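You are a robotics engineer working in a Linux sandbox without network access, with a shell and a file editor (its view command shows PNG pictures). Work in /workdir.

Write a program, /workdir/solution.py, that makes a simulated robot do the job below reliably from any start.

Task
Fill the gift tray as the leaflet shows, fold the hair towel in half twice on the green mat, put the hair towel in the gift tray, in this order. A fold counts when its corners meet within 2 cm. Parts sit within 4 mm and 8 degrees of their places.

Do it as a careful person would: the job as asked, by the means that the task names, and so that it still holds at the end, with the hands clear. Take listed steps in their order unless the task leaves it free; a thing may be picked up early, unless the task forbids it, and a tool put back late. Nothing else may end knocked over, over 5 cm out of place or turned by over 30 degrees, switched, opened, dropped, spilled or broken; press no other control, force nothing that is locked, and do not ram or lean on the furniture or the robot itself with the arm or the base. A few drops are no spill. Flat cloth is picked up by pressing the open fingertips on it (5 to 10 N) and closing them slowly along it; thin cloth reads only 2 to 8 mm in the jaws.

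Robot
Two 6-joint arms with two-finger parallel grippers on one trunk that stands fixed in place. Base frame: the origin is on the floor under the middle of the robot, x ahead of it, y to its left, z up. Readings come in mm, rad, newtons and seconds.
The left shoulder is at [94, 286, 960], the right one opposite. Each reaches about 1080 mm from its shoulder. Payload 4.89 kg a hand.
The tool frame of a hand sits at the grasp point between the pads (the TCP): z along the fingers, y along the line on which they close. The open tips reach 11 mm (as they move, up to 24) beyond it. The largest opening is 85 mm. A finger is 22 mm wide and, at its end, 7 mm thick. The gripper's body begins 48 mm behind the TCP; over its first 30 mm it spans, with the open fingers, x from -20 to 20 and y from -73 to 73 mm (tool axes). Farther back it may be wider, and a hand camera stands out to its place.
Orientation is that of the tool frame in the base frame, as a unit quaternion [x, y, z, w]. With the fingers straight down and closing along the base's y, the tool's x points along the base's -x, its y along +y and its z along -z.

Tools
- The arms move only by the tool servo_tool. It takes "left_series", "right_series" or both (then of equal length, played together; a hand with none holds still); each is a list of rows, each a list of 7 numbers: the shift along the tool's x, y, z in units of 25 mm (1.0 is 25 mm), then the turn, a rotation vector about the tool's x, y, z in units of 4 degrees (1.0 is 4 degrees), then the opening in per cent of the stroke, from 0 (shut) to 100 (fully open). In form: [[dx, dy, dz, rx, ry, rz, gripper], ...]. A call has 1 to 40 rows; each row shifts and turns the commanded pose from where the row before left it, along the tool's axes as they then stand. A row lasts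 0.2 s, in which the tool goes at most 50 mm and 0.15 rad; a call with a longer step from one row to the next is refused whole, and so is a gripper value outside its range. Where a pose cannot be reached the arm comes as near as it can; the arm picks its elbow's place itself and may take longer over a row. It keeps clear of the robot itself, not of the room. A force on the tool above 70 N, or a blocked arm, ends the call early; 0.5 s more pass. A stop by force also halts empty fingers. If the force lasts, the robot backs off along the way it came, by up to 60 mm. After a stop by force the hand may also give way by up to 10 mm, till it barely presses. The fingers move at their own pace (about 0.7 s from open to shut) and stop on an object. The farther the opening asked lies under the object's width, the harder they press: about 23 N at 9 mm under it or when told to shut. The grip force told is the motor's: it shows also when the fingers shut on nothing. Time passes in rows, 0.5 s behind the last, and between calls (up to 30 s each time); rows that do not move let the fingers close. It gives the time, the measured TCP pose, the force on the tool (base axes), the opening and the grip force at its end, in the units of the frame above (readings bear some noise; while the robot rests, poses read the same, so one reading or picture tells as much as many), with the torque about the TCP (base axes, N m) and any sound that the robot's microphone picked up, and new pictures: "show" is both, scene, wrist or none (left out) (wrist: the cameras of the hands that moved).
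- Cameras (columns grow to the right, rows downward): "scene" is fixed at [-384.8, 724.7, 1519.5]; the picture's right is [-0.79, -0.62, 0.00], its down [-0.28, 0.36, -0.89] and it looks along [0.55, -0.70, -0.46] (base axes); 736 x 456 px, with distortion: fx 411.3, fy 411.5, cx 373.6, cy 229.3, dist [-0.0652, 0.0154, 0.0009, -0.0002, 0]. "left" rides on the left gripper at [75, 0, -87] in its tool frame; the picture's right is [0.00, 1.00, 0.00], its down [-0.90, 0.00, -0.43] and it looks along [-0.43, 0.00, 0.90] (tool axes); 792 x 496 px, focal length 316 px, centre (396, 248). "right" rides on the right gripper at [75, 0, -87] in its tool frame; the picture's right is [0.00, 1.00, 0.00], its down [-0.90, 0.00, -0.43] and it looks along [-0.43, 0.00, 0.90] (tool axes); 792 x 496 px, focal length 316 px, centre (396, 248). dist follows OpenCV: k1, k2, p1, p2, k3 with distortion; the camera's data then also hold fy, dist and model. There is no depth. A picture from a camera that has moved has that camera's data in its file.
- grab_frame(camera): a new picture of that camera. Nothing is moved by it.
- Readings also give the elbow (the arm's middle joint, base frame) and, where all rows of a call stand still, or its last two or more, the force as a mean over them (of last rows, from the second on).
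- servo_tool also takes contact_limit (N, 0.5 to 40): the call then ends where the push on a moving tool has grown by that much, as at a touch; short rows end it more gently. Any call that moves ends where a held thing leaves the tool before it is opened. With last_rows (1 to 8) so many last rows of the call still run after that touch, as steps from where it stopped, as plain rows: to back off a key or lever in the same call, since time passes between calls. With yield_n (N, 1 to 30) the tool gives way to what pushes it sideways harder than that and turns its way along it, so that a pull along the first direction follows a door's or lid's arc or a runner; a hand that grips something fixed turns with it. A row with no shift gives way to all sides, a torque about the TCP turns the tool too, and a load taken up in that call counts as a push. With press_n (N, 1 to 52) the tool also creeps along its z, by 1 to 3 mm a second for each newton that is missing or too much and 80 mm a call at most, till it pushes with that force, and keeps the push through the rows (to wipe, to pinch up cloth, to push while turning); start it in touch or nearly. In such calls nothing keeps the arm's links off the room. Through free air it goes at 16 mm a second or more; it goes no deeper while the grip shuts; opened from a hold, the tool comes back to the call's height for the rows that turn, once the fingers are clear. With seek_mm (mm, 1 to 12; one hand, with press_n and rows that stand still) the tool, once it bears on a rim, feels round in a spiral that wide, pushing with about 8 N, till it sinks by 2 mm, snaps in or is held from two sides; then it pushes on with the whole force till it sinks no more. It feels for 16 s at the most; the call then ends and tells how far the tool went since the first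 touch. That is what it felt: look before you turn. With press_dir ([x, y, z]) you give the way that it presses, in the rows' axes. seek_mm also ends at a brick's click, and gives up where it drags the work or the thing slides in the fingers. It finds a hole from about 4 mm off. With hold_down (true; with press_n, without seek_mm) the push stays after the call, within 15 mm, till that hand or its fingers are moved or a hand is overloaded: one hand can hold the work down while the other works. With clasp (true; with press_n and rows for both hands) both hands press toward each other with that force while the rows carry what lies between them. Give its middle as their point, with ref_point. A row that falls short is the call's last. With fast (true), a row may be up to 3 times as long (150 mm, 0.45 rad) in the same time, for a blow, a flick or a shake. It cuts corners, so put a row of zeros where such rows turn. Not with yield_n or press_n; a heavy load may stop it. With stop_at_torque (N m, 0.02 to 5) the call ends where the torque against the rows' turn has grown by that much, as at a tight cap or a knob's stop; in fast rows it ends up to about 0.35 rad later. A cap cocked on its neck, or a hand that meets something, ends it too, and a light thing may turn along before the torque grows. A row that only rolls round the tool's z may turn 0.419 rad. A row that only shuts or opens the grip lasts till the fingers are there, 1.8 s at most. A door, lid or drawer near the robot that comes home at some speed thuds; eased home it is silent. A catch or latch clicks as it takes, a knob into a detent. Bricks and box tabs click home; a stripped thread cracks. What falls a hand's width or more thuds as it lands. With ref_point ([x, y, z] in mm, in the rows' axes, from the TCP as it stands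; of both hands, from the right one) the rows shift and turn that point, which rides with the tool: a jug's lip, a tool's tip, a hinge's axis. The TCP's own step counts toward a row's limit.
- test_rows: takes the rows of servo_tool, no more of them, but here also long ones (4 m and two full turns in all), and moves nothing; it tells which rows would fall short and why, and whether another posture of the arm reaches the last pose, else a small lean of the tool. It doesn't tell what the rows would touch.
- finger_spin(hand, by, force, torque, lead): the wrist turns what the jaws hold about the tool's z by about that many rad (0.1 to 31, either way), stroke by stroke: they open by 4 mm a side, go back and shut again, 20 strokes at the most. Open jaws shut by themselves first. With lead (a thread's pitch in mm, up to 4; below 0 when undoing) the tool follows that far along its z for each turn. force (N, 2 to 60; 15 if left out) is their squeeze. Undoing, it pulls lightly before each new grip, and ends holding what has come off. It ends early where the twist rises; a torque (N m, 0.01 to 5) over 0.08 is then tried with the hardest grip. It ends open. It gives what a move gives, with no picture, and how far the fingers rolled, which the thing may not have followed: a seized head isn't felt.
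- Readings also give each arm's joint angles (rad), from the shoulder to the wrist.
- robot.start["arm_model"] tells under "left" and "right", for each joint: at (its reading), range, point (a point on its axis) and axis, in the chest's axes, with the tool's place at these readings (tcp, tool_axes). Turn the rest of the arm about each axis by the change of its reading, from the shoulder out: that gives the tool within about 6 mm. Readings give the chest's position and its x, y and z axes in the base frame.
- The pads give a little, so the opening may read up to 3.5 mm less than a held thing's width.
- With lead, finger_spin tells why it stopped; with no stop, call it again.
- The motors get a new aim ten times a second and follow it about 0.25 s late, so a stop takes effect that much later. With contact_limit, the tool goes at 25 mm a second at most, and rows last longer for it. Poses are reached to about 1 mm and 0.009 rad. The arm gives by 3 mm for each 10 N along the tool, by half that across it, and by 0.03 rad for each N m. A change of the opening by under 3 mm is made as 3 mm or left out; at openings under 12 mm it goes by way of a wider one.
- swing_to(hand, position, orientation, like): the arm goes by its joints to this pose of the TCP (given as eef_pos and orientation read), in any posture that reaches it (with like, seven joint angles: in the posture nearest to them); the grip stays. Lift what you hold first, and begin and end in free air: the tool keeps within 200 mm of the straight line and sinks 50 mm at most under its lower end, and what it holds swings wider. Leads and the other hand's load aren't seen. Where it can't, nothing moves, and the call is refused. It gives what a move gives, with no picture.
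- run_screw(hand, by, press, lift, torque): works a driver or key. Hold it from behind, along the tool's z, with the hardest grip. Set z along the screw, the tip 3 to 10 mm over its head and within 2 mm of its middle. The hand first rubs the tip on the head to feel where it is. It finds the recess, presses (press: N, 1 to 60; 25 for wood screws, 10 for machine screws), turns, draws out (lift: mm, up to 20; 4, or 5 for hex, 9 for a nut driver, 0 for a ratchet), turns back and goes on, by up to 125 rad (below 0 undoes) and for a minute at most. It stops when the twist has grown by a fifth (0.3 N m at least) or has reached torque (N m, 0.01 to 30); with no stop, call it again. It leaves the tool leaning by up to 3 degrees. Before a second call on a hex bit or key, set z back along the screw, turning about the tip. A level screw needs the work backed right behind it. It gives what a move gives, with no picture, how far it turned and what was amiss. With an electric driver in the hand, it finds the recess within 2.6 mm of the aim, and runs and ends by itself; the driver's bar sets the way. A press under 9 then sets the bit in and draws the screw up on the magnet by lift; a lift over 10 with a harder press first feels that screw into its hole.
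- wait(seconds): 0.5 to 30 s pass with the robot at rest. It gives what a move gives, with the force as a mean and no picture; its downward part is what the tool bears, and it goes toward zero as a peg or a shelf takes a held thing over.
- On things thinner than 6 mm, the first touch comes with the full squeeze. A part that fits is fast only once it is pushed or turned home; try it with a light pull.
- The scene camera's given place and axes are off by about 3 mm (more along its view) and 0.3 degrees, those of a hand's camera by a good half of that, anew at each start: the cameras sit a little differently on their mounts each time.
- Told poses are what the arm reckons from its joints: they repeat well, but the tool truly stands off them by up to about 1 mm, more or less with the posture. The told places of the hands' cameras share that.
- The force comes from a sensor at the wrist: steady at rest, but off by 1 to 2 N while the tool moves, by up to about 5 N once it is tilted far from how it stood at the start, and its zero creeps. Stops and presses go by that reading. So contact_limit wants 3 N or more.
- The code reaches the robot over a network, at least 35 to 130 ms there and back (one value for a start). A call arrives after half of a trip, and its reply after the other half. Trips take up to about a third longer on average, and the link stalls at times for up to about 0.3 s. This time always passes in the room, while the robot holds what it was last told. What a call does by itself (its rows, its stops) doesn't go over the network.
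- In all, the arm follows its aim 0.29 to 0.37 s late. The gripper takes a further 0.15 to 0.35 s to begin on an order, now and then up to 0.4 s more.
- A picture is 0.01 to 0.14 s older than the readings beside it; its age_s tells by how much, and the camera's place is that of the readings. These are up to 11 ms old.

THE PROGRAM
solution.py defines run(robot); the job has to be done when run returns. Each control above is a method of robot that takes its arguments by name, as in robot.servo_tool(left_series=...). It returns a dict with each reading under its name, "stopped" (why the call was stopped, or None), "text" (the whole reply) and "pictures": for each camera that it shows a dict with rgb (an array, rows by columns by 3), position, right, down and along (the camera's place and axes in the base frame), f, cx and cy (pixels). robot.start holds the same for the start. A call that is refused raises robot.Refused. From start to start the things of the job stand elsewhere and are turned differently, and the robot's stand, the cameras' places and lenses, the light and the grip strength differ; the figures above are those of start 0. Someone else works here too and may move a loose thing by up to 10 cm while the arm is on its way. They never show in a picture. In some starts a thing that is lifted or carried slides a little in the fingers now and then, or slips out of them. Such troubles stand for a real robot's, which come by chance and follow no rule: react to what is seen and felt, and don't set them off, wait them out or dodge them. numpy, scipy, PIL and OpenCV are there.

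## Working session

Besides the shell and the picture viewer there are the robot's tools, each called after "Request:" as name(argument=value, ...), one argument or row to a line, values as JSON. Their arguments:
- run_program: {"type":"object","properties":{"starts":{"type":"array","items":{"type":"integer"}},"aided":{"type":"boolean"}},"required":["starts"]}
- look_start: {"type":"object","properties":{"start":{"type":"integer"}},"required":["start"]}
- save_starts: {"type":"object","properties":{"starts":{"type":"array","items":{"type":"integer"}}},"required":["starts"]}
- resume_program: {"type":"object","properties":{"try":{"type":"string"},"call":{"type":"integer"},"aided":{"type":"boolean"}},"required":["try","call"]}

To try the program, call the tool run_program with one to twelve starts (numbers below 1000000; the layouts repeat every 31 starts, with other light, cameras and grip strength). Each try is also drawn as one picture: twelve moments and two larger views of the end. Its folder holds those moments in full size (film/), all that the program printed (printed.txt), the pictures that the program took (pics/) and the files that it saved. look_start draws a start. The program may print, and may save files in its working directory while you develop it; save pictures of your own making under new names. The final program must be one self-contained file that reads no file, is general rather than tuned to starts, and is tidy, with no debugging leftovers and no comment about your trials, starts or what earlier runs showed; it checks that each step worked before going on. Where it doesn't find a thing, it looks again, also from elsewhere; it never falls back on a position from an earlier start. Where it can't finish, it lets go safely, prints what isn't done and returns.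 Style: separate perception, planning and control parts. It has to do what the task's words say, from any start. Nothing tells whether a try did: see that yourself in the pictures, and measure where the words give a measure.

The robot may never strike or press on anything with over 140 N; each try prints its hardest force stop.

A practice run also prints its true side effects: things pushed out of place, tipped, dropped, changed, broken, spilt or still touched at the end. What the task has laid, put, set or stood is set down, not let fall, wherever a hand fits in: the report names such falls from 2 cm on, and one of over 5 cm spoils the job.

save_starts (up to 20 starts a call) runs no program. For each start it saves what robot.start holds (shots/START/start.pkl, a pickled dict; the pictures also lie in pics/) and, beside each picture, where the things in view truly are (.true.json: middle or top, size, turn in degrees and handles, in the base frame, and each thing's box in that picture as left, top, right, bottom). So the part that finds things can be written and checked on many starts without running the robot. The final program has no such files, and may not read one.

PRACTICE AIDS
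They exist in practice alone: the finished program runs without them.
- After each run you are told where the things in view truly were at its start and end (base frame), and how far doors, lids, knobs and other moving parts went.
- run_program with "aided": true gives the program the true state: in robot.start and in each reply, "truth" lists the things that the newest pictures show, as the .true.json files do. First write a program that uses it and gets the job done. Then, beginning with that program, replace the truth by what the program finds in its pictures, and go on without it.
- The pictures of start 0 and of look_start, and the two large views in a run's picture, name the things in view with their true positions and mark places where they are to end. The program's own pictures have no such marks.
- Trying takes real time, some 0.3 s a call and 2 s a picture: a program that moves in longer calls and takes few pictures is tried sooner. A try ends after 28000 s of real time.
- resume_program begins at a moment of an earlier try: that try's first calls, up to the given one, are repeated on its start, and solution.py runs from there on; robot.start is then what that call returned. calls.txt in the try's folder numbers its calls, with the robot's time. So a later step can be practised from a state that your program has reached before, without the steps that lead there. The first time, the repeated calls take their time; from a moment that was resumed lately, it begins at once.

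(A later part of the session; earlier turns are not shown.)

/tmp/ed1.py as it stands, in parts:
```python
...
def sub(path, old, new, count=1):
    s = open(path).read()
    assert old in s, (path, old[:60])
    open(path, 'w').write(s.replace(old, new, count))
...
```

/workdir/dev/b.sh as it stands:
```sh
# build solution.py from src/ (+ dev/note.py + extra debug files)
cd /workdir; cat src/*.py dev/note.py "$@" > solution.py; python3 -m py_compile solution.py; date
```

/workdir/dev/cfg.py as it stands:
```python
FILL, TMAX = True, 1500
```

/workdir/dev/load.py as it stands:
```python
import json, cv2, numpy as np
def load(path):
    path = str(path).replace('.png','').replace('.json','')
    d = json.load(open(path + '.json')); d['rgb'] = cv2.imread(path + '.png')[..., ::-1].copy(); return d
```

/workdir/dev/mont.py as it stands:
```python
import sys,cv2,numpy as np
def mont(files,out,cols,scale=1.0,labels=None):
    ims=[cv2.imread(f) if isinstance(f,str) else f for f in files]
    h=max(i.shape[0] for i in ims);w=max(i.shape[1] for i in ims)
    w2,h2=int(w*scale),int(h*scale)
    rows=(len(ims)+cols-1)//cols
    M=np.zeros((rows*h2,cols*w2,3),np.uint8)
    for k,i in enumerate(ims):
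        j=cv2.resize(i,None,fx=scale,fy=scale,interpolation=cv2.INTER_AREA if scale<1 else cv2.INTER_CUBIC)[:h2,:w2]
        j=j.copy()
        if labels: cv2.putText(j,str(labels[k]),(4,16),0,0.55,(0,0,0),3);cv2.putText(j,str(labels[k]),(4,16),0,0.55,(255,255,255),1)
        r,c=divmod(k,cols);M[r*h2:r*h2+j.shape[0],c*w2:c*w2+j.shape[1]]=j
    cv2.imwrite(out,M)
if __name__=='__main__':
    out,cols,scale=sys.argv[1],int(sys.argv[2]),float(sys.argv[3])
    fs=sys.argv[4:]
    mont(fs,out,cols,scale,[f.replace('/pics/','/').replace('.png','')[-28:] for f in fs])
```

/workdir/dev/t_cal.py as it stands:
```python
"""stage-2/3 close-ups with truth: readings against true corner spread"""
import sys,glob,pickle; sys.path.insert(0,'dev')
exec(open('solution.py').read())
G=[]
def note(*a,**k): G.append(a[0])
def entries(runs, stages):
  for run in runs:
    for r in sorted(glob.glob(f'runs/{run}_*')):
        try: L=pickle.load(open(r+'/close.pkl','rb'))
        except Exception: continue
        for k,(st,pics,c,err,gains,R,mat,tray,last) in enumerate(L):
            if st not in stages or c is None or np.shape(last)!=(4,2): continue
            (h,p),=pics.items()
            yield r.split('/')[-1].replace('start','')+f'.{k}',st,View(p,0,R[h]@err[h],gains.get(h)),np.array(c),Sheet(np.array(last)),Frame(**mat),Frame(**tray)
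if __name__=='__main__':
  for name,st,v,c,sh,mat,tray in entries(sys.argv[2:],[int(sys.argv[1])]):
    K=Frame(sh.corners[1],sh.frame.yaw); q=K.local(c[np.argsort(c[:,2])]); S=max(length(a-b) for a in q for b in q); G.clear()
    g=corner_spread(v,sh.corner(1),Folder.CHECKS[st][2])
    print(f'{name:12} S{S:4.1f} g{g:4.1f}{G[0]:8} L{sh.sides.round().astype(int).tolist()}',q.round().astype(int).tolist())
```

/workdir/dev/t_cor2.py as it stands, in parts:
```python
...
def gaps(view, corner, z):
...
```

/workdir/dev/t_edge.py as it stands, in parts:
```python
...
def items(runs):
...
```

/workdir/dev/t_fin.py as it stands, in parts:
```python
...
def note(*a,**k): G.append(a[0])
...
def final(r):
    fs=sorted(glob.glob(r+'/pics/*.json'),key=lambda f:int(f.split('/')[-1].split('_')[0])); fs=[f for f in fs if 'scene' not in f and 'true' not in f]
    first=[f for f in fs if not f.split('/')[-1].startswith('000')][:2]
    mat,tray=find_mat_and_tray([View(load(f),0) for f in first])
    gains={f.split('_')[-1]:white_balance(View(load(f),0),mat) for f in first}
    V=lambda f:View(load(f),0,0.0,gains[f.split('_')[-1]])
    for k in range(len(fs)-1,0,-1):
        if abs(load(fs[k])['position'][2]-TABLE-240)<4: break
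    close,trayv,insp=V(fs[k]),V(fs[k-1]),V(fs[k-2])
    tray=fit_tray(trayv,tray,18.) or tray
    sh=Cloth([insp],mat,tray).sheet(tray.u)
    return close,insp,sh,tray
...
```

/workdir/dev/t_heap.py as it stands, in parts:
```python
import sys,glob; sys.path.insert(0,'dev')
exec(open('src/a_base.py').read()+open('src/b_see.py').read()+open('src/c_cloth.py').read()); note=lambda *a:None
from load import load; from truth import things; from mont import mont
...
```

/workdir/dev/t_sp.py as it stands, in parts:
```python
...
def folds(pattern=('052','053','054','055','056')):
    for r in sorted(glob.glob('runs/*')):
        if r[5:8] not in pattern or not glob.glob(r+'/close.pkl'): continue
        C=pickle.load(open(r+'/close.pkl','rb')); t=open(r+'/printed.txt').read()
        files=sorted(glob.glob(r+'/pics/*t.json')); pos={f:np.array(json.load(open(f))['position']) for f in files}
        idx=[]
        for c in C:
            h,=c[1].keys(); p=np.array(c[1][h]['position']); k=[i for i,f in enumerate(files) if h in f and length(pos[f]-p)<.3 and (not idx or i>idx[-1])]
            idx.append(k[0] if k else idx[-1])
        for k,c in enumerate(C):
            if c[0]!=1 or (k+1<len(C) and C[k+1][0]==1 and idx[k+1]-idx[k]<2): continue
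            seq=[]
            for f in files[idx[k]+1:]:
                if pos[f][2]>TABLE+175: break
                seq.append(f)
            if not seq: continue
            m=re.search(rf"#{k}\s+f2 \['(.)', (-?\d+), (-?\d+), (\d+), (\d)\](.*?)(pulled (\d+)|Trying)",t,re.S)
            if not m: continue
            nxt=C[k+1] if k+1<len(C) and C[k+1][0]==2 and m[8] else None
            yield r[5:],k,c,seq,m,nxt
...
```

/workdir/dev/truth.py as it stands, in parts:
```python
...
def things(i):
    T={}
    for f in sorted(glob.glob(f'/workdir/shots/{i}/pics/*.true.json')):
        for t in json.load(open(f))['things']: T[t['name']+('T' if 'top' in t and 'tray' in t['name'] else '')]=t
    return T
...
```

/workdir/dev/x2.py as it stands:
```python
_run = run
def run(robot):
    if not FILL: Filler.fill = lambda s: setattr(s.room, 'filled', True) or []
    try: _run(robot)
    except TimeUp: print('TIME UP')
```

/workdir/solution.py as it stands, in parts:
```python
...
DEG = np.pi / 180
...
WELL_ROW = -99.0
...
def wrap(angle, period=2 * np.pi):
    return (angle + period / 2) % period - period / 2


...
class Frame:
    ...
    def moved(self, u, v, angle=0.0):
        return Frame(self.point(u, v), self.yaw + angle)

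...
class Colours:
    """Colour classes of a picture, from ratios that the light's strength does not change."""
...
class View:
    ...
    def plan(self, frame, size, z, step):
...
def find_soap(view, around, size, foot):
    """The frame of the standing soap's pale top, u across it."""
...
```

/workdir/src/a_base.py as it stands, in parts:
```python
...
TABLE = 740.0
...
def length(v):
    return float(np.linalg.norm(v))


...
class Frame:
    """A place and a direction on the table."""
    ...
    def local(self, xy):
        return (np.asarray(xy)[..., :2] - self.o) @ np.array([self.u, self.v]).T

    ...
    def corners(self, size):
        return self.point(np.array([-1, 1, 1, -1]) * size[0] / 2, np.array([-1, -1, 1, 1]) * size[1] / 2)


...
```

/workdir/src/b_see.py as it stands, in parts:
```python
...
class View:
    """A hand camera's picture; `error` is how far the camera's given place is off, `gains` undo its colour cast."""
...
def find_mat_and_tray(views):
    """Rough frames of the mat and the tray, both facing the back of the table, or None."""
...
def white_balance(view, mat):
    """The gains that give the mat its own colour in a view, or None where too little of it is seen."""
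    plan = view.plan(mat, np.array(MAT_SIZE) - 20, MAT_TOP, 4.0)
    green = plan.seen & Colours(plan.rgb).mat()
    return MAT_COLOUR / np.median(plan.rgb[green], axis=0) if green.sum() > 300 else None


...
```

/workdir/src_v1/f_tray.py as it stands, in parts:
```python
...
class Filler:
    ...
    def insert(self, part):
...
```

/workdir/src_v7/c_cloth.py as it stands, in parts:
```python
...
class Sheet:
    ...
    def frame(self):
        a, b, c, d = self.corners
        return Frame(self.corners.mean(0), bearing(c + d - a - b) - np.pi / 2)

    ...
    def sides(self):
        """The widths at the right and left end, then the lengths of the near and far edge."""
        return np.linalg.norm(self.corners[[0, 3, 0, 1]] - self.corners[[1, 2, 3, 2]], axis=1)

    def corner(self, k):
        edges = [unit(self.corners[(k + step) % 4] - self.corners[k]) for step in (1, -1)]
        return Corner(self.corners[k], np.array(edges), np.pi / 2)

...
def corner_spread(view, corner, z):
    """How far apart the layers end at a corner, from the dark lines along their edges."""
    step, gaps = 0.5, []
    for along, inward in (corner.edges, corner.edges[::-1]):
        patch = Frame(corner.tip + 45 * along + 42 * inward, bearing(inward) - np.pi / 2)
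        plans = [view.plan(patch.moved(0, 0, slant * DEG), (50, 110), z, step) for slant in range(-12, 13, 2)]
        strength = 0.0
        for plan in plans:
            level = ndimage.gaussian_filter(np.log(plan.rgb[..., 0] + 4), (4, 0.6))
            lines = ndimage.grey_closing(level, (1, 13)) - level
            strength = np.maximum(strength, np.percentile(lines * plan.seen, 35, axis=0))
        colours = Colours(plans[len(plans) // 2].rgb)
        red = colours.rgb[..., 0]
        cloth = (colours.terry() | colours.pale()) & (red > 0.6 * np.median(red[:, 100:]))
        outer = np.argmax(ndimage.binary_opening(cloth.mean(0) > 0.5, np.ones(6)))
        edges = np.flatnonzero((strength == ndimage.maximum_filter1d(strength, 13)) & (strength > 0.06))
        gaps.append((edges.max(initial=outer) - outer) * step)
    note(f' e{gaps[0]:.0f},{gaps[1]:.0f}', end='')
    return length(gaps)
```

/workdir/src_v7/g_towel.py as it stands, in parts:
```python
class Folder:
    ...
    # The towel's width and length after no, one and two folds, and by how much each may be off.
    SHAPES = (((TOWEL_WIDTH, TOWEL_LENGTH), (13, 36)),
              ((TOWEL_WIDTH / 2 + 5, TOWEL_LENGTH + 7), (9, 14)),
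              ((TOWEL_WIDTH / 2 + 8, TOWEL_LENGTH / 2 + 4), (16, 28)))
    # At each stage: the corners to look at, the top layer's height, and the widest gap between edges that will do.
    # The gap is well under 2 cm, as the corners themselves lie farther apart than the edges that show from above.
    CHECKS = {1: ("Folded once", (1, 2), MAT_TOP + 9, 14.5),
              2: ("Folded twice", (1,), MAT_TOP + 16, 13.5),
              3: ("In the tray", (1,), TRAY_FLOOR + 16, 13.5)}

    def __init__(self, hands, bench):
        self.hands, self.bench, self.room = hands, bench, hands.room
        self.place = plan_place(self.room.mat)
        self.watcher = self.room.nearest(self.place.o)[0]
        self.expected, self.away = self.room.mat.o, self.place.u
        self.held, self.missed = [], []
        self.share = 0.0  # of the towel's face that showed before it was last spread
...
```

View /workdir/view/a.png

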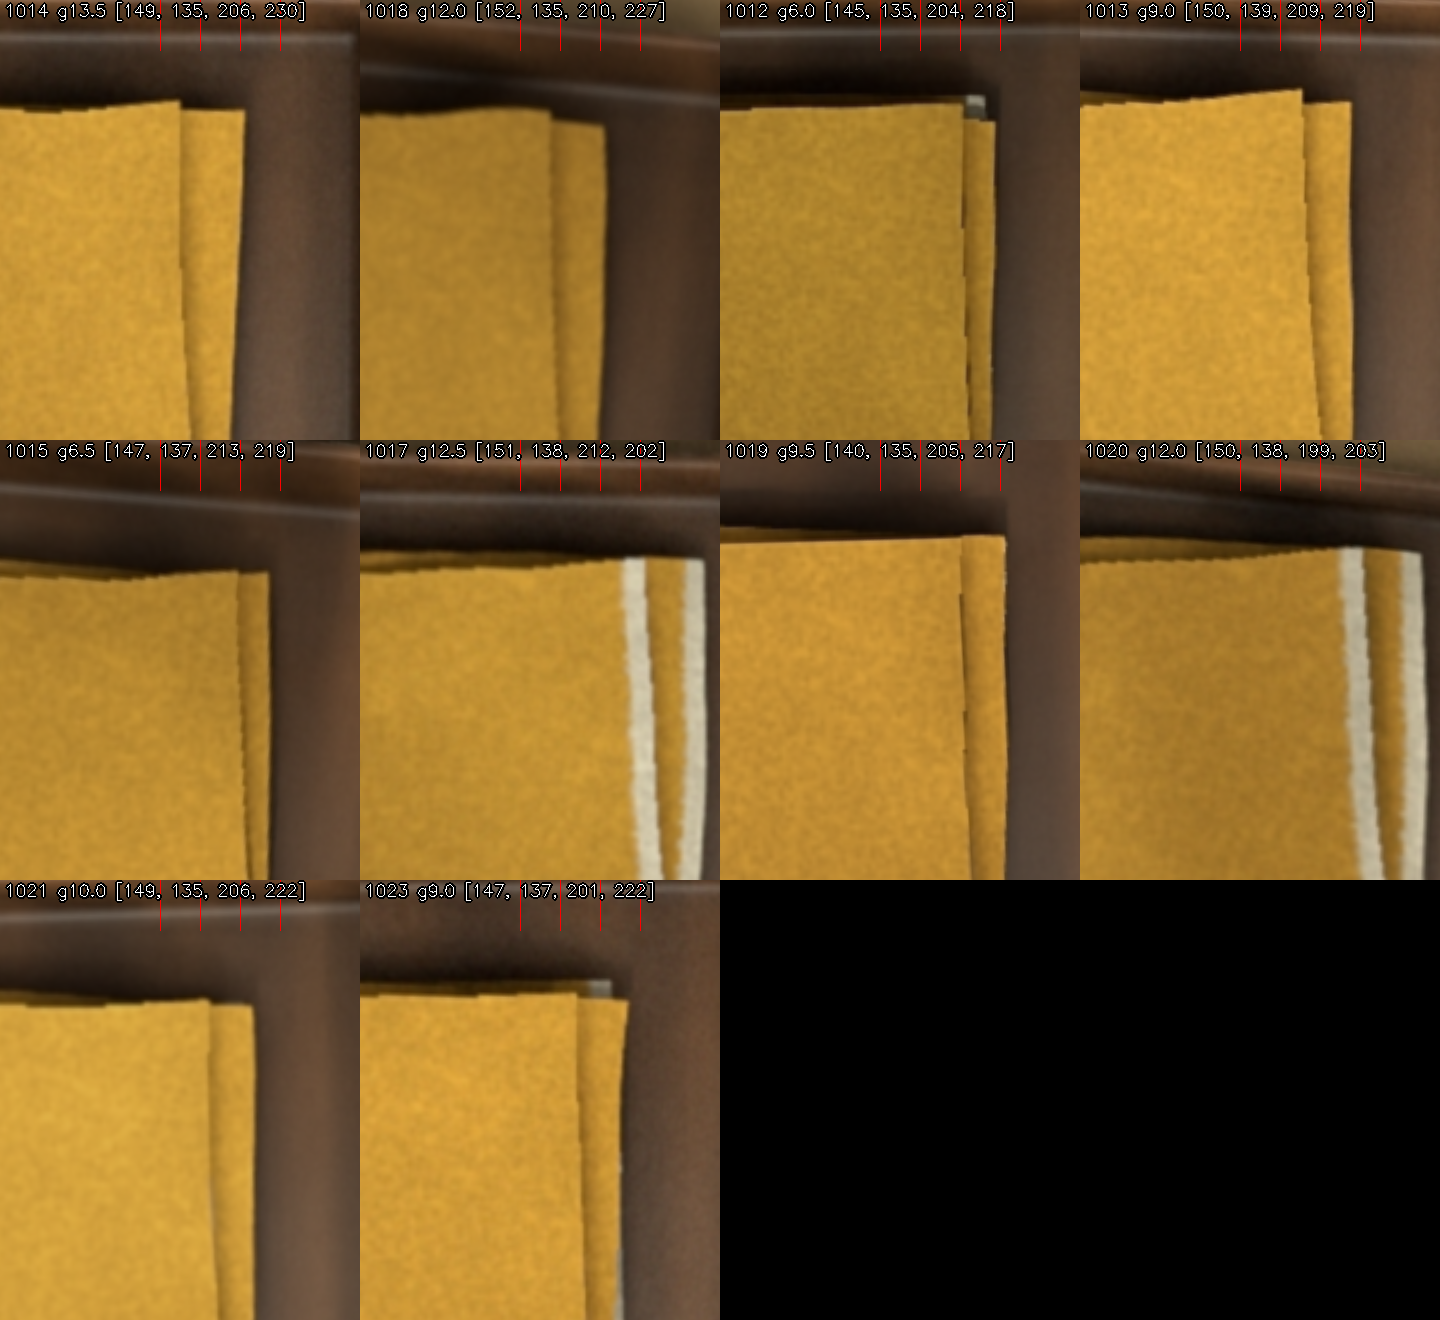

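```bash
cd /workdir && for r in runs/063_* runs/058_*; do echo -n "${r#runs/}: "; grep -v "^Trying\|^Done" $r/printed.txt | sed -E "s/Folded once: .* are ([0-9]+) .*/a\1/; s/Folded twice: .* are ([0-9]+) .*/b\1/; s/In the tray: .* are ([0-9]+) .*/T\1/" | tr '\n' ' '; echo " tries:$(grep -c Trying $r/printed.txt) $(ls $r/film | tail -1)"; done
cat > /tmp/t1.py <<'E'
import sys; sys.path.insert(0,'dev')
from t_cal import *
import itertools
rows=collections.defaultdict(list)
for name,st,v,c,sh,mat,tray in entries(['056','057'],[1,2,3]):
    rows[name.split('.')[0]].append((int(name.split('.')[1]),st,v,c,sh))
for run,L in rows.items():
    out=[]; last=None
    for k,st,v,c,sh in L:
        if st==1:
            if last is not None and np.allclose(last,c): continue
            last=c; F=sh.frame; q=F.local(c); 
            R=np.flatnonzero(q[:,1]<0); Lf=np.flatnonzero(q[:,1]>0); R=R[np.argsort(c[R,2])]; Lf=Lf[np.argsort(c[Lf,2])]
            if len(R)!=2: continue
            order=[R[0],R[1],Lf[1],Lf[0]]; out.append(f'| s{q[R[1],1]-q[R[0],1]:+.0f},{q[Lf[1],1]-q[Lf[0],1]:+.0f}')
        else:
            q=-Frame(sh.corners[1],sh.frame.yaw).local(c[order]); q-=q[0]; S=max(length(a-b) for a in q for b in q)
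            out.append(f"{'  mT'[st]}{q[1,1]:.0f},{q[2,1]:.0f},{q[3,1]:.0f} S{S:.0f} L{sh.sides[3]:.0f}{'h'*int(sh.sides[3]<sh.sides[2]+5)}")
    print(run,' '.join(out))
E
python3 /tmp/t1.py
```

```text
063_start1012: a8 b8 T6  tries:1 11_473s.png
063_start1013: a6 b6 T10  tries:1 11_404s.png
063_start1014: a7 b13 T13  tries:0 11_371s.png
063_start1015: a7 b6 T6  tries:0 11_376s.png
063_start1016: a10 b10 T10  tries:1 11_812s.png
063_start1017: a10 b14 a6 b14 T12  tries:0 11_679s.png
063_start1018: a6 b11 T12  tries:1 11_454s.png
063_start1019: a6 b12 T10  tries:1 11_621s.png
063_start1020: a8 b15 a6 b8 T13  tries:1 11_1360s.png
063_start1021: a6 b6 T10  tries:0 11_398s.png
063_start1022: a6 b7 a8 b12 T11 Not done: the soap is not in its place  tries:28 11_1647s.png
063_start1023: a6 b11 T9  tries:1 11_488s.png
058_start1000: a8 b0 T12  tries:1 11_406s.png
058_start1001: a9 b14 a6 b10 T16 a7 b7 T8  tries:1 11_1044s.png
058_start1002: a6 b10 T10  tries:0 11_489s.png
058_start1003: a10 b8 a9 b10 a6 b12 T11  tries:26 11_2981s.png
058_start1004: a6 b10 T11  tries:0 11_375s.png
058_start1005: a5 b11 T10  tries:0 11_350s.png
058_start1006: a8 b8 T7  tries:0 11_365s.png
058_start1007: a18 a20 a21 a6 b9 T10  tries:1 11_1145s.png
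058_start1008: a6 b6 T4  tries:0 11_352s.png
058_start1009: a9 b10 T10  tries:0 11_448s.png
058_start1010: a8 b8 T10  tries:0 11_517s.png
058_start1011: a8 b4 T8  tries:0 11_574s.png
056_835 | s-8,-9 m8,12,3 S16 L219 T12,15,-1 S16 L202h
056_902 | s-9,-11 m9,8,-0 S9 L218 T16,3,0 S16 L219
056_903 | s-13,-9 m11,13,4 S15 L216 T16,5,2 S16 L223
056_904 | s-6,-6 m6,7,-6 S14 L217 T8,1,-16 S25 L217 | s-7,-6 m5,7,-3 S12 L217 T10,-1,-7 S18 L213
056_906 | s-5,-9 m5,6,-2 S9 L219 T9,7,0 S9 L214h
056_907 | s-6,-7 m5,19,6 S21 L227 T5,15,-0 S16 L227
056_908 | s-9,-9 m9,16,3 S16 L222 T11,15,-2 S17 L224
056_911 | s-4,+7 m4,-1,8 S11 L219 | s-4,-6 m5,15,3 S21 L212h T5,7,-4 S17 L209h
056_913 | s-6,-7 m6,13,-2 S15 L225 T9,13,-4 S17 L226 | s-5,-5 | s-4,-3 m5,9,-4 S13 L216 T10,13,-4 S16 L217
056_916 | s-9,-11 | s-11,-14
056_919 | s-5,-7 m5,7,-4 S11 L220 T9,10,1 S10 L219
056_927 | s-11,-9 m10,13,3 S15 L218 T10,13,-1 S14 L224
057_931 | s-10,-9 m10,14,1 S19 L222 T11,1,-14 S25 L212 | s-10,-7 m10,4,-4 S14 L217 T15,-3,-4 S19 L214
057_932 | s-9,-9 m9,7,-0 S13 L217 T15,5,2 S15 L223
057_933 | s-8,+5 m8,-3,7 S13 L220 T13,-8,0 S21 L222 | s-14,-15 | s-11,-12 m11,1,-4 S15 L211h
057_936 | s-8,-10 m8,9,-1 S11 L218 T10,1,-10 S20 L226 | s-8,-5 m7,16,3 S16 L225 T6,15,-0 S15 L204h
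057_940 | s-8,-7 m7,17,2 S17 L224 T5,13,-1 S14 L223
057_947 | s-3,-6 m6,7,-4 S13 L220 T12,7,-0 S13 L219
057_948 | s-12,-15 | s-13,-16 | s-15,-16 m14,5,-3 S17 L217 T16,2,-3 S19 L221
057_954 | s-5,-9 m5,9,-10 S19 L219 T9,9,-5 S15 L215
057_964 | s-9,-10 m8,9,-0 S15 L225 T12,3,-6 S20 L221
057_978 | s-8,-8 m7,5,-3 S14 L219 T10,9,1 S13 L220
057_979 | s-11,-9 m11,9,-2 S14 L221 T12,1,-9 S23 L218 | s-11,-15 m11,4,-4 S16 L218 T15,3,-0 S17 L223
057_985 | s-12,-10 m11,7,-1 S16 L223 T16,2,-2 S19 L228
```

```bash
cd /workdir && python3 - <<'E'
exec(open('/tmp/ed5.py').read().split("P='src/b_see")[0])
P='src/c_cloth.py'
sub(P,"patch = Frame(corner.tip + 45 * along + 42 * inward,","patch = Frame(corner.tip + 45 * along + 38 * inward,")
sub(P,"(50, 110), z, step)","(50, 118), z, step)")
sub(P,"np.median(red[:, 100:])","np.median(red[:, 116:])")
sub(P,"    note(f' e{gaps[0]:.0f},{gaps[1]:.0f}', end='')","    note(f' e{gaps[0]:.0f},{gaps[1]:.0f},{outer * step - 21:.0f}', end='')")
s=open('dev/t_fin.py').read()
s=s.replace("""    first=[f for f in fs if not f.split('/')[-1].startswith('000')][:2]
    mat,tray=find_mat_and_tray([View(load(f),0) for f in first])
    gains={f.split('_')[-1]:white_balance(View(load(f),0),mat) for f in first}
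""","""    later=[f for f in fs if not f.split('/')[-1].startswith('000')]
    for n in (2,4,6):
        first=later[:n]; found=find_mat_and_tray([View(load(f),0) for f in first])
        if found: break
    mat,tray=found; gains={}
    for f in later[:60]:
        if gains.get(f.split('_')[-1]) is None: gains[f.split('_')[-1]]=white_balance(View(load(f),0),mat)
""").replace("""        if abs(load(fs[k])['position'][2]-TABLE-240)<4: break""","""        if abs(load(fs[k])['position'][2]-TABLE-240)<4 and abs(load(fs[k-1])['position'][2]-TABLE-340)<4 and load(fs[k-2])['position'][2]>TABLE+440: break""")
open('dev/t_fin.py','w').write(s)
E
bash dev/b.sh dev/cfg.py dev/x2.py; python3 dev/t_fin.py $(ls runs | grep "^058\|^063" | sed 's/_start/_/') 2>&1 | sed 's/, /,/g' | paste - - ; python3 dev/t_cal.py 3 052 053 056 057 | sed 's/, /,/g; s/\[\[.*//' | sort -k2,2 | paste - -
```

```text
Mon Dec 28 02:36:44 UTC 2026
1000 g12.0 [140,139,204,226] [' e0,12,1']	1001 g8.0 [146,136,209,215] [' e0,8,6']
1002 g9.5 [152,135,210,219] [' e0,10,2']	1003 g11.5 [146,144,205,210] [' e0,12,4']
1004 g10.5 [154,135,203,218] [' e0,10,3']	1005 g10.0 [157,135,206,219] [' e0,10,0']
1006 g7.0 [152,136,208,218] [' e0,7,2']	1007 g10.5 [143,138,208,201] [' e0,10,-10']
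1008 g4.5 [151,141,211,217] [' e0,4,4']	1009 g9.5 [154,139,209,222] [' e0,10,4']
1010 g10.0 [151,137,206,223] [' e0,10,2']	1011 g8.0 [139,136,202,219] [' e0,8,0']
1012 g6.0 [145,135,204,218] [' e0,6,1']	1013 g9.0 [150,139,209,219] [' e0,9,2']
1014 g13.5 [149,135,206,230] [' e0,14,6']	1015 g6.5 [147,137,213,219] [' e0,6,2']
1016 g9.0 [142,141,208,220] [' e0,9,-0']	1017 g12.5 [151,138,212,202] [' e0,12,-11']
1018 g12.0 [152,135,210,227] [' e0,12,6']	1019 g9.5 [140,135,205,217] [' e0,10,-2']
1020 g12.5 [150,138,199,203] [' e0,12,-14']	1021 g10.0 [149,135,206,222] [' e0,10,4']
runs/063_start1022 skip	1023 g9.0 [147,137,201,222] [' e0,9,4']
056_906.3    S 9.5 g 5.0 e0,5,1  L[152,141,209,214] 	056_919.3    S10.0 g 5.0 e0,5,2  L[145,138,208,219] 
052_787.4    S12.2 g 9.5 e0,10,5 L[144,131,198,225] 	057_947.3    S13.4 g 6.0 e0,6,2  L[148,143,206,219] 
052_779.4    S13.5 g 7.5 e0,8,4  L[149,135,209,215] 	057_978.3    S13.5 g 7.0 e0,7,2  L[153,135,210,220] 
053_819.4    S14.1 g12.5 e0,12,0 L[144,137,208,217] 	057_940.3    S14.3 g10.5 e0,10,3 L[148,137,203,223] 
056_927.3    S14.4 g11.5 e0,12,6 L[153,136,209,224] 	053_816.4    S14.6 g10.5 e0,10,4 L[156,136,208,225] 
057_954.3    S14.6 g 9.5 e0,10,-1 L[146,137,206,215] 	057_932.3    S15.3 g 8.5 e0,8,2  L[146,145,207,223] 
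057_936.7    S15.3 g10.0 e0,10,-8 L[147,141,211,204] 	053_825.4    S15.5 g11.5 e0,12,3 L[150,130,204,223] 
053_811.4    S15.7 g11.5 e0,12,1 L[153,143,209,222] 	056_907.3    S15.8 g12.0 e0,12,4 L[151,140,205,227] 
056_903.3    S16.0 g 8.5 e0,8,0  L[148,144,203,223] 	056_835.3    S16.2 g12.0 e0,12,-11 L[158,138,206,202] 
056_902.3    S16.3 g12.0 e0,12,0 L[142,139,206,219] 	056_913.9    S16.5 g13.5 e0,14,-3 L[152,131,203,217] 
057_979.7    S16.6 g12.5 e0,12,1 L[142,142,210,223] 	053_789.4    S16.8 g14.5 e6,13,-4 L[142,142,203,221] 
052_780.4    S17.0 g12.5 e0,12,3 L[151,132,206,221] 	052_795.4    S17.0 g14.0 e0,14,2 L[155,136,209,222] 
052_803.7    S17.0 g10.8 e6,9,-4 L[146,144,203,208] 	053_823.6    S17.1 g13.0 e0,13,3 L[157,141,208,228] 
056_911.6    S17.1 g 9.0 e0,9,2  L[151,144,212,209] 	056_913.3    S17.1 g15.5 e0,16,1 L[147,139,209,226] 
056_908.3    S17.5 g12.5 e0,12,1 L[150,140,211,224] 	056_904.7    S18.4 g13.5 e0,14,-2 L[154,140,195,213] 
057_985.3    S18.7 g14.0 e0,14,2 L[158,146,206,228] 	057_931.7    S19.0 g12.0 e0,12,2 L[154,141,200,214] 
057_948.7    S19.0 g15.0 e0,15,2 L[145,141,205,221] 	057_936.3    S20.2 g18.5 e0,18,2 L[156,146,203,226] 
057_964.3    S20.2 g15.0 e0,15,1 L[149,139,207,221] 	053_826.4    S20.5 g17.0 e0,17,1 L[145,140,212,219] 
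057_933.3    S21.0 g16.5 e0,16,2 L[143,141,208,222] 	053_829.4    S22.1 g19.5 e0,20,2 L[152,142,207,225] 
053_809.4    S23.1 g18.0 e0,18,2 L[155,139,208,220] 	052_783.4    S23.2 g20.5 e0,20,2 L[144,139,208,226] 
057_979.3    S23.3 g16.0 e0,16,2 L[154,138,210,218] 	052_784.4    S24.1 g20.5 e0,20,2 L[150,139,211,219] 
057_931.3    S25.2 g20.5 e0,20,2 L[158,139,203,212] 	056_904.3    S25.3 g17.0 e0,17,0 L[159,141,206,217] 
052_782.8    S39.1 g 9.0 e0,9,-2 L[150,136,225,228] 	
```

```bash
cd /workdir && python3 - <<'E'
exec(open('/tmp/ed5.py').read().split("P='src/b_see")[0])
sub('src/g_towel.py','TRAY_FLOOR + 16, 13.5)}','TRAY_FLOOR + 16, 10.3)}')
E
cat runs/063_start1018/printed.txt | cut -c1-260; head -3 runs/063_start1018/calls.txt | cut -c1-200; grep -n -i "force\|stop" runs/063_start1018/calls.txt | cut -c1-220 | head; cat runs/063_start1019/printed.txt | cut -c1-200; cat runs/064_start1105/printed.txt | cut -c1-400 | head -20
```

```text
Trying again: stopped in row 8 (left hand): the held thing left the tool; the commanded pose is now the measured one
Folded once: the towel's edges are 6 mm apart at its corners.
Folded twice: the towel's edges are 11 mm apart at its corners.
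In the tray: the towel's edges are 12 mm apart at its corners.
Done.
1 1.6 s servo_tool
2 1.7 s grab_frame
3 1.9 s grab_frame
Trying again: the soap is not in the jaws
Folded once: the towel's edges are 6 mm apart at its corners.
Folded twice: the towel's edges are 12 mm apart at its corners.
In the tray: the towel's edges are 10 mm apart at its corners.
Done.
 STOCK soap None cond [-0.9, 0.1] show [-0.7, 0.1] STOCK soap NoneTrying again: the soap is not in the jaws
 stripe 0.03 0.02 face -0.08 -1.00 fallen 0.22 0 [-185.0, -86.0] near 5 ([-11, -2, 9], 47)
 [l lean 0>47 free 40] stripe 0.25 0.08 face -0.10 -0.83 fallen 0.13 90 [32.0, -3.0] near 5 ([-4, 2, 24], 56)
Trying again: the soap lies out of reach
 stripe 0.36 0.11 face -0.05 -0.84 fallen 0.14 90 [32.0, -3.0] near 5 ([-2, -1, 14], 52)
 [l lean 18>35 free 60] stripe 0.39 0.10 face -0.04 -0.90 fallen 0.20 90 [18.0, 2.0] near 2 ([-1, 4, 12], 100)
Trying again: the soap lies out of reach
 stripe 0.39 0.08 face -0.04 -0.90 fallen 0.20 90 [17.0, 2.0] near 1 ([-1, 4, 10], 100)
Trying again: the soap lies out of reach
 stripe 0.38 0.08 face -0.03 -0.90 fallen 0.20 90 [17.0, 1.0] near 2 ([-1, 3, 8], 93)
Trying again: the soap lies out of reach
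 END (90, [116.0, 91.0])
```

```bash
cd /workdir && cat dev/truth.py; ls runs/064_start1105/pics | head -30 | tr '\n' ' '; cat dev/t_soap2.py | head -30; ls shots | wc -l; ls shots | tr '\n' ' '
```

```text
import json,glob,pickle,numpy as np
def things(i):
    T={}
    for f in sorted(glob.glob(f'/workdir/shots/{i}/pics/*.true.json')):
        for t in json.load(open(f))['things']: T[t['name']+('T' if 'top' in t and 'tray' in t['name'] else '')]=t
    return T
def start(i): return pickle.load(open(f'/workdir/shots/{i}/start.pkl','rb'))
ALL=list(range(40))+[62,93,124,155,186,217,248,279,310,341]
000_left.json 000_left.png 000_right.json 000_right.png 000_scene.json 000_scene.png 002_left.json 002_left.png 003_right.json 003_right.png 006_right.json 006_right.png 008_left.json 008_left.png 009_right.json 009_right.png 012_right.json 012_right.png 015_right.json 015_right.png 018_right.json 018_right.png 020_right.json 020_right.png 022_right.json 022_right.png 024_right.json 024_right.png 036_right.json 036_right.png import sys,glob; sys.path.insert(0,'dev')
exec(open('solution.py').read()); note=lambda *a,**k:None
from load import load; from truth import things
def matof(s):
    m=things(s%31).get('green mat') or dict(top=[855,175],yaw=0); return Frame(np.array(m['top'][:2],float),m['yaw']*DEG+np.pi/2)
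def stock_views():
  for r in sorted(glob.glob('runs/04[4-8]*')+glob.glob('runs/05*')):
    s=int(r.split('start')[1]); M=matof(s); T=things(s%31).get('wrapped soap'); P=[load(f) for f in sorted(glob.glob(r+'/pics/*[tl].json'))[:8]]
    P=[p for p in P if abs(p['position'][2]-TABLE-340)<4]
    if not P or not T: continue
    g=white_balance(View(P[0],0),M); yield r[5:].replace('start',''),View(P[0],0,0,g),M,np.array(T['centre'][:2]),T['yaw']*DEG
if __name__=='__main__':
  for name,v,M,xy,yaw in stock_views():
    top=v.plan(Frame(xy,yaw),(12,12),TABLE+40,1.5); c=Colours(np.median(top.rgb,axis=(0,1)))
    P=v.plan(M.moved(-135,400),(90,280),TABLE,3); W=Colours(P.rgb); w=P.seen&W.wood()&(W.level>70)
    A=v.plan(M.moved(55+WELL_ROW,390),(360,560),TABLE+40,1.5); f=find_soap(v,M.moved(55+WELL_ROW,390),(360,560),TABLE)
    print(name,'soap %.2f %.2f %.0f'%(c.red,c.yellow,c.level),'wood r+y',np.percentile((W.red+W.yellow)[w],[2,50]).round(2),round(np.median(W.level[w])),'top',round(np.percentile(A.rgb[...,1][A.seen],99.5)),'err',f and round(length(f.o-xy)))
50
0 1 10 11 12 124 13 14 15 155 16 17 18 186 19 2 20 21 217 22 23 24 248 25 26 27 279 28 29 3 30 31 310 32 33 34 341 35 36 37 38 39 4 5 6 62 7 8 9 93 
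```

```bash
cd /workdir && bash dev/b.sh dev/cfg.py dev/x2.py && cat > dev/t_soap10.py <<'E'
import sys,glob,pickle,os; sys.path.insert(0,'dev')
exec(open('solution.py').read()); note=lambda *a,**k:None
from load import load; from truth import things; from mont import mont
def matof(s):
    m=things(s%31).get('green mat') or dict(top=[855,175],yaw=0); return Frame(np.array(m['top'][:2],float),m['yaw']*DEG+np.pi/2)
def views():
  """(name, kind, view, mat, true xy, true yaw): the stock view and the first look straight down on the soap"""
  for r in sorted(glob.glob('runs/04[4-8]*')+glob.glob('runs/05[0-8]*')+glob.glob('runs/06[34]*')):
    s=int(r.split('start')[1]); M=matof(s); T=things(s%31).get('wrapped soap')
    if not T or 'centre' not in T: continue
    xy=np.array(T['centre'][:2]); fs=[f for f in sorted(glob.glob(r+'/pics/*t.json'))[2:45] if 'true' not in f]; J=[json.load(open(f)) for f in fs]; gains={}
    def V(k):
        h=fs[k].split('_')[-1]
        for f in fs:
            if gains.get(h) is None and f.endswith(h): gains[h]=white_balance(View(load(f),0),M)
        return View(load(fs[k]),0,0,gains[h])
    st=[k for k,j in enumerate(J[:8]) if abs(j['position'][2]-TABLE-340)<4]
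    dn=[k for k,j in enumerate(J) if abs(j['position'][2]-TABLE-255)<4 and length(np.array(j['position'][:2])-xy)<14]
    for kind,ks in (('stock',st),('down',dn)):
        if ks: yield r[5:].replace('start',''),kind,V(ks[0]),M,xy,T['yaw']*DEG
import json
if __name__=='__main__':
  n=collections.Counter(); ims=[];L=[]
  for name,kind,v,M,xy,yaw in views():
    f=find_soap(v,*((M.moved(55+WELL_ROW,390),(360,560)) if kind=='stock' else (Frame(xy,0.),(240,240))),TABLE); n[kind]+=1
    e=f and (length(f.o-xy),wrap(f.yaw-yaw,np.pi/2)/DEG)
    if not f or e[0]>(7 if kind=='stock' else 4.5) or abs(e[1])>4:
        c=Colours(np.median(v.plan(Frame(xy,yaw),(12,12),TABLE+40,1.5).rgb,axis=(0,1)))
        print(name,kind,e and np.round(e,1),'soap %.2f %.2f %.0f'%(c.red,c.yellow,c.level))
        P=v.plan(Frame(xy,M.yaw),(110,110),TABLE+40,0.5); ims.append(np.clip(P.rgb,0,255).astype(np.uint8)[::-1,::-1,::-1].copy()); L.append(name+kind)
  print(n); mont(ims,'view/a.png',6,1,L)
E
rm -f view/a.png; timeout 570 python3 dev/t_soap10.py
```

```text
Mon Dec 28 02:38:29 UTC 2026
044_703 down [4.5 1.2] soap 0.07 0.18 162
050_764 stock None soap 0.07 0.19 232
055_829 stock [ 93.7 -34.2] soap 0.14 0.32 176
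064_1105 stock None soap 0.09 0.18 193
Counter({'stock': 110, 'down': 101})
```

```bash
cd /workdir && cp view/a.png view/b.png; rm view/a.png; python3 - <<'E'
import glob,json,sys; sys.path.insert(0,'dev')
from mont import mont
fs=[];L=[]
for r,a,b in (('064_start1105',13,21),('063_start1019',16,26)):
    F=[f for f in sorted(glob.glob(f'runs/{r}/pics/*t.json')) if 'true' not in f]
    for k,f in enumerate(F[:30]): print(f.split('/')[-1][:-5],[round(x) for x in json.load(open(f))['position']],end=' | ')
    print()
E
sed -n 40,75p runs/064_start1105/calls.txt | tr '\n' ';'; python3 -c "
import sys; sys.path.insert(0,'dev')
from truth import things
for s in (1105,1019): print({k:(v.get('centre'),v.get('yaw')) for k,v in things(s%31).items() if 'soap' in k or 'tray' in k})"
```

```text
000_left [541, 145, 1086] | 000_right [471, -485, 1067] | 002_left [524, 145, 1249] | 003_right [454, -485, 1249] | 006_right [511, -21, 1079] | 008_left [389, 460, 1249] | 009_right [458, 20, 1248] | 012_right [492, -32, 1079] | 015_right [492, -24, 994] | 018_right [493, -24, 994] | 020_right [464, 4, 994] | 022_right [503, -161, 995] | 024_right [449, -108, 951] | 036_right [463, 5, 994] | 039_right [504, -35, 994] | 041_right [465, -94, 995] | 043_right [411, -43, 951] | 054_right [504, -35, 995] | 057_right [555, -86, 995] | 059_right [483, -31, 1080] | 062_right [483, -30, 1079] | 064_right [432, -138, 994] | 066_right [481, -196, 938] | 076_right [483, -30, 1079] | 078_right [509, -2, 1139] | 080_right [563, -188, 1020] | 083_right [417, -194, 1020] | 085_right [484, -64, 1019] | 100_right [510, -2, 1139] | 102_left [577, -18, 1019] | 
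000_left [500, 394, 1086] | 000_right [474, -113, 1139] | 002_left [483, 394, 1249] | 003_right [457, -113, 1249] | 006_left [729, 237, 1078] | 008_left [733, 237, 994] | 011_left [733, 237, 994] | 013_left [732, 335, 994] | 015_left [648, 378, 994] | 017_left [650, 454, 951] | 030_left [735, 334, 994] | 032_left [734, 276, 994] | 035_left [651, 318, 994] | 037_left [652, 394, 951] | 048_left [736, 275, 994] | 051_left [736, 217, 994] | 053_left [637, 218, 994] | 055_left [638, 293, 951] | 070_left [734, 217, 994] | 072_left [734, 145, 994] | 075_left [632, 144, 994] | 077_left [620, 216, 938] | 086_left [725, 236, 1078] | 089_left [704, 236, 1138] | 091_left [672, 155, 1018] | 093_left [573, 261, 1019] | 096_left [715, 294, 1018] | 098_left [735, 146, 994] | 100_left [654, 238, 994] | 103_left [643, 310, 938] | 
40 69.5 s servo_tool;41 71.3 s servo_tool;42 72.9 s servo_tool;43 74.2 s servo_tool;44 74.3 s grab_frame;45 75.5 s servo_tool;46 75.6 s grab_frame;47 79.0 s servo_tool;48 79.1 s grab_frame;49 88.1 s servo_tool;50 88.2 s grab_frame;51 91.1 s servo_tool;52 91.2 s grab_frame;53 92.7 s servo_tool;54 92.8 s grab_frame;55 93.9 s servo_tool;56 96.2 s servo_tool;57 99.0 s servo_tool;58 101.2 s servo_tool;59 102.9 s servo_tool;60 105.9 s servo_tool;61 106.0 s grab_frame;62 108.8 s servo_tool;63 109.0 s grab_frame;64 111.0 s servo_tool;65 111.1 s grab_frame;66 112.7 s servo_tool;67 112.8 s grab_frame;68 114.4 s servo_tool;69 114.5 s grab_frame;70 124.8 s servo_tool;71 130.0 s servo_tool;72 131.0 s servo_tool;73 133.2 s servo_tool;74 137.7 s servo_tool;75 140.2 s servo_tool;{'wrapped soap': ([433.0, -138.0, 760.0], 39.0), 'gift trayT': (None, -135.0), 'gift tray': ([562.0, 46.0, 757.0], -135.0)}
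{'wrapped soap': ([632.0, 141.0, 760.0], -168.0), 'gift trayT': (None, 180.0), 'gift tray': ([830.0, 235.0, 757.0], 180.0)}
```

View /workdir/view/b.png

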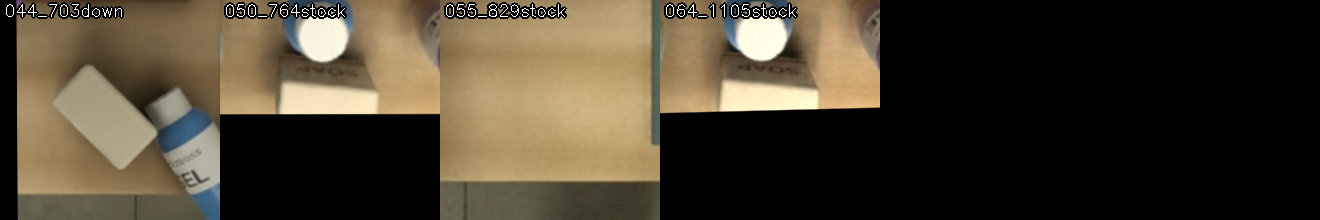

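```bash
cd /workdir && rm -f view/a.png; python3 dev/mont.py view/a.png 3 0.62 runs/064_start1105/pics/{064,066,076}_right.png runs/063_start1019/pics/{075,077,086}_left.png; sed -n 53,66p runs/063_start1019/calls.txt | tr '\n' ';'; sed -n 66,88p runs/063_start1019/calls.txt | tr '\n' ';'
```

```text
53 78.4 s servo_tool;54 80.4 s servo_tool;55 81.9 s servo_tool;56 83.1 s servo_tool;57 83.2 s grab_frame;58 84.4 s servo_tool;59 84.5 s grab_frame;60 86.1 s servo_tool;61 86.2 s grab_frame;62 87.7 s servo_tool;63 87.8 s grab_frame;64 88.9 s servo_tool;65 91.2 s servo_tool;66 94.0 s servo_tool;66 94.0 s servo_tool;67 96.2 s servo_tool;68 97.9 s servo_tool;69 100.9 s servo_tool;70 101.0 s grab_frame;71 103.6 s servo_tool;72 103.7 s grab_frame;73 105.6 s servo_tool;74 105.7 s grab_frame;75 107.5 s servo_tool;76 107.6 s grab_frame;77 109.2 s servo_tool;78 109.2 s grab_frame;79 112.5 s servo_tool;80 112.6 s grab_frame;81 114.1 s servo_tool;82 114.2 s grab_frame;83 115.7 s servo_tool;84 115.8 s grab_frame;85 116.9 s servo_tool;86 119.2 s servo_tool;87 121.4 s servo_tool;88 124.2 s servo_tool;
```

View /workdir/view/a.png

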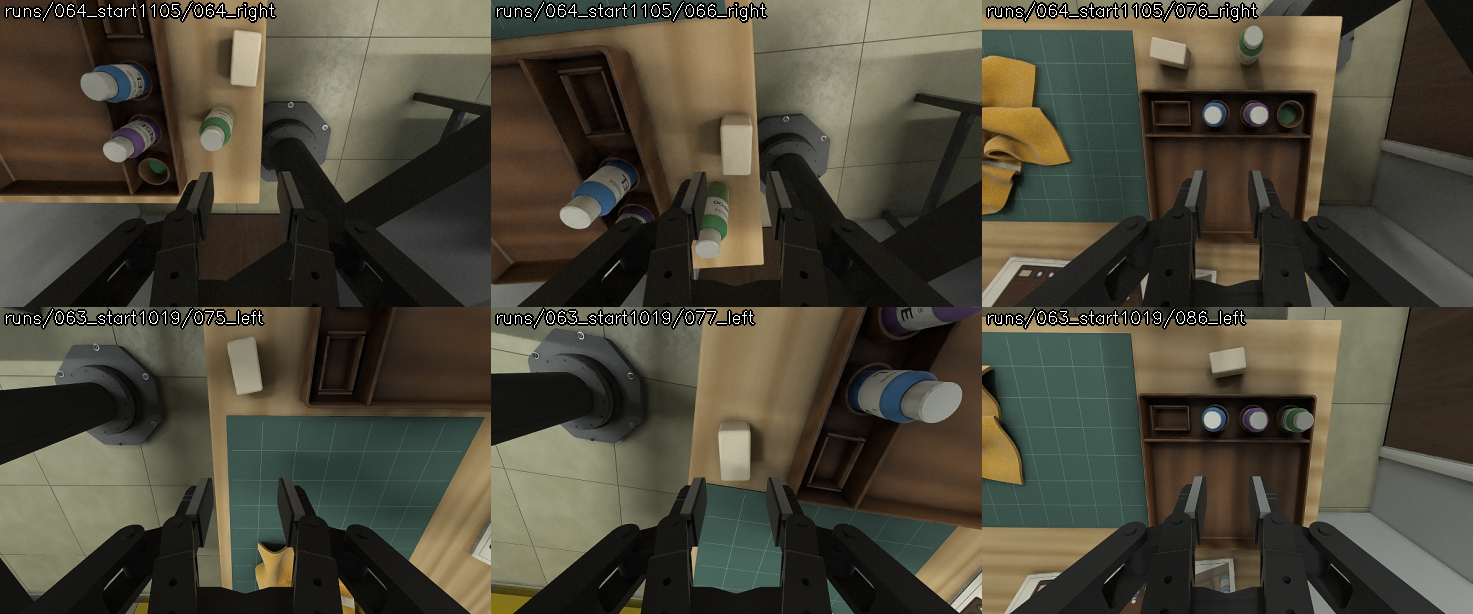

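```bash
cd /workdir; cat dev/x2.py; bash dev/b.sh dev/cfg.py dev/x2.py; timeout 500 python3 dev/dry.py 0 17 2>&1 | tail -5 | cut -c1-300
```

```text
_run = run
def run(robot):
    if not FILL: Filler.fill = lambda s: setattr(s.room, 'filled', True) or []
    try: _run(robot)
    except TimeUp: print('TIME UP')
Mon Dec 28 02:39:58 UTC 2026
0 [ 775. -155.] 0 [18.  0.] o-10,32/14,20 nip o+114,20/0,20 o-10,32/0,20 o+114,20/0,20 F1[28.-26.]43.9 f2 [r,0,0,0,0,130] pulled40 towl0,0,35,1.1 spine l fetch fetchl[-13,-180]0s fetch fetchr[0,190]0s 8s
17 [855.  75.] 90 [16. 62.] slide l [-146.   22.] 0 o+10,20/0,20 nip o-114,32/0,32 o-126,32/0,32 o+126,20/14,20 F1[81.31.]135.9 f2 [l,0,0,28,0,130] pulled46 towr0,0,35,1.1 spine r fetch fetchl[0,-190]0s fetch fetchl[0,-190]0s 22s
```

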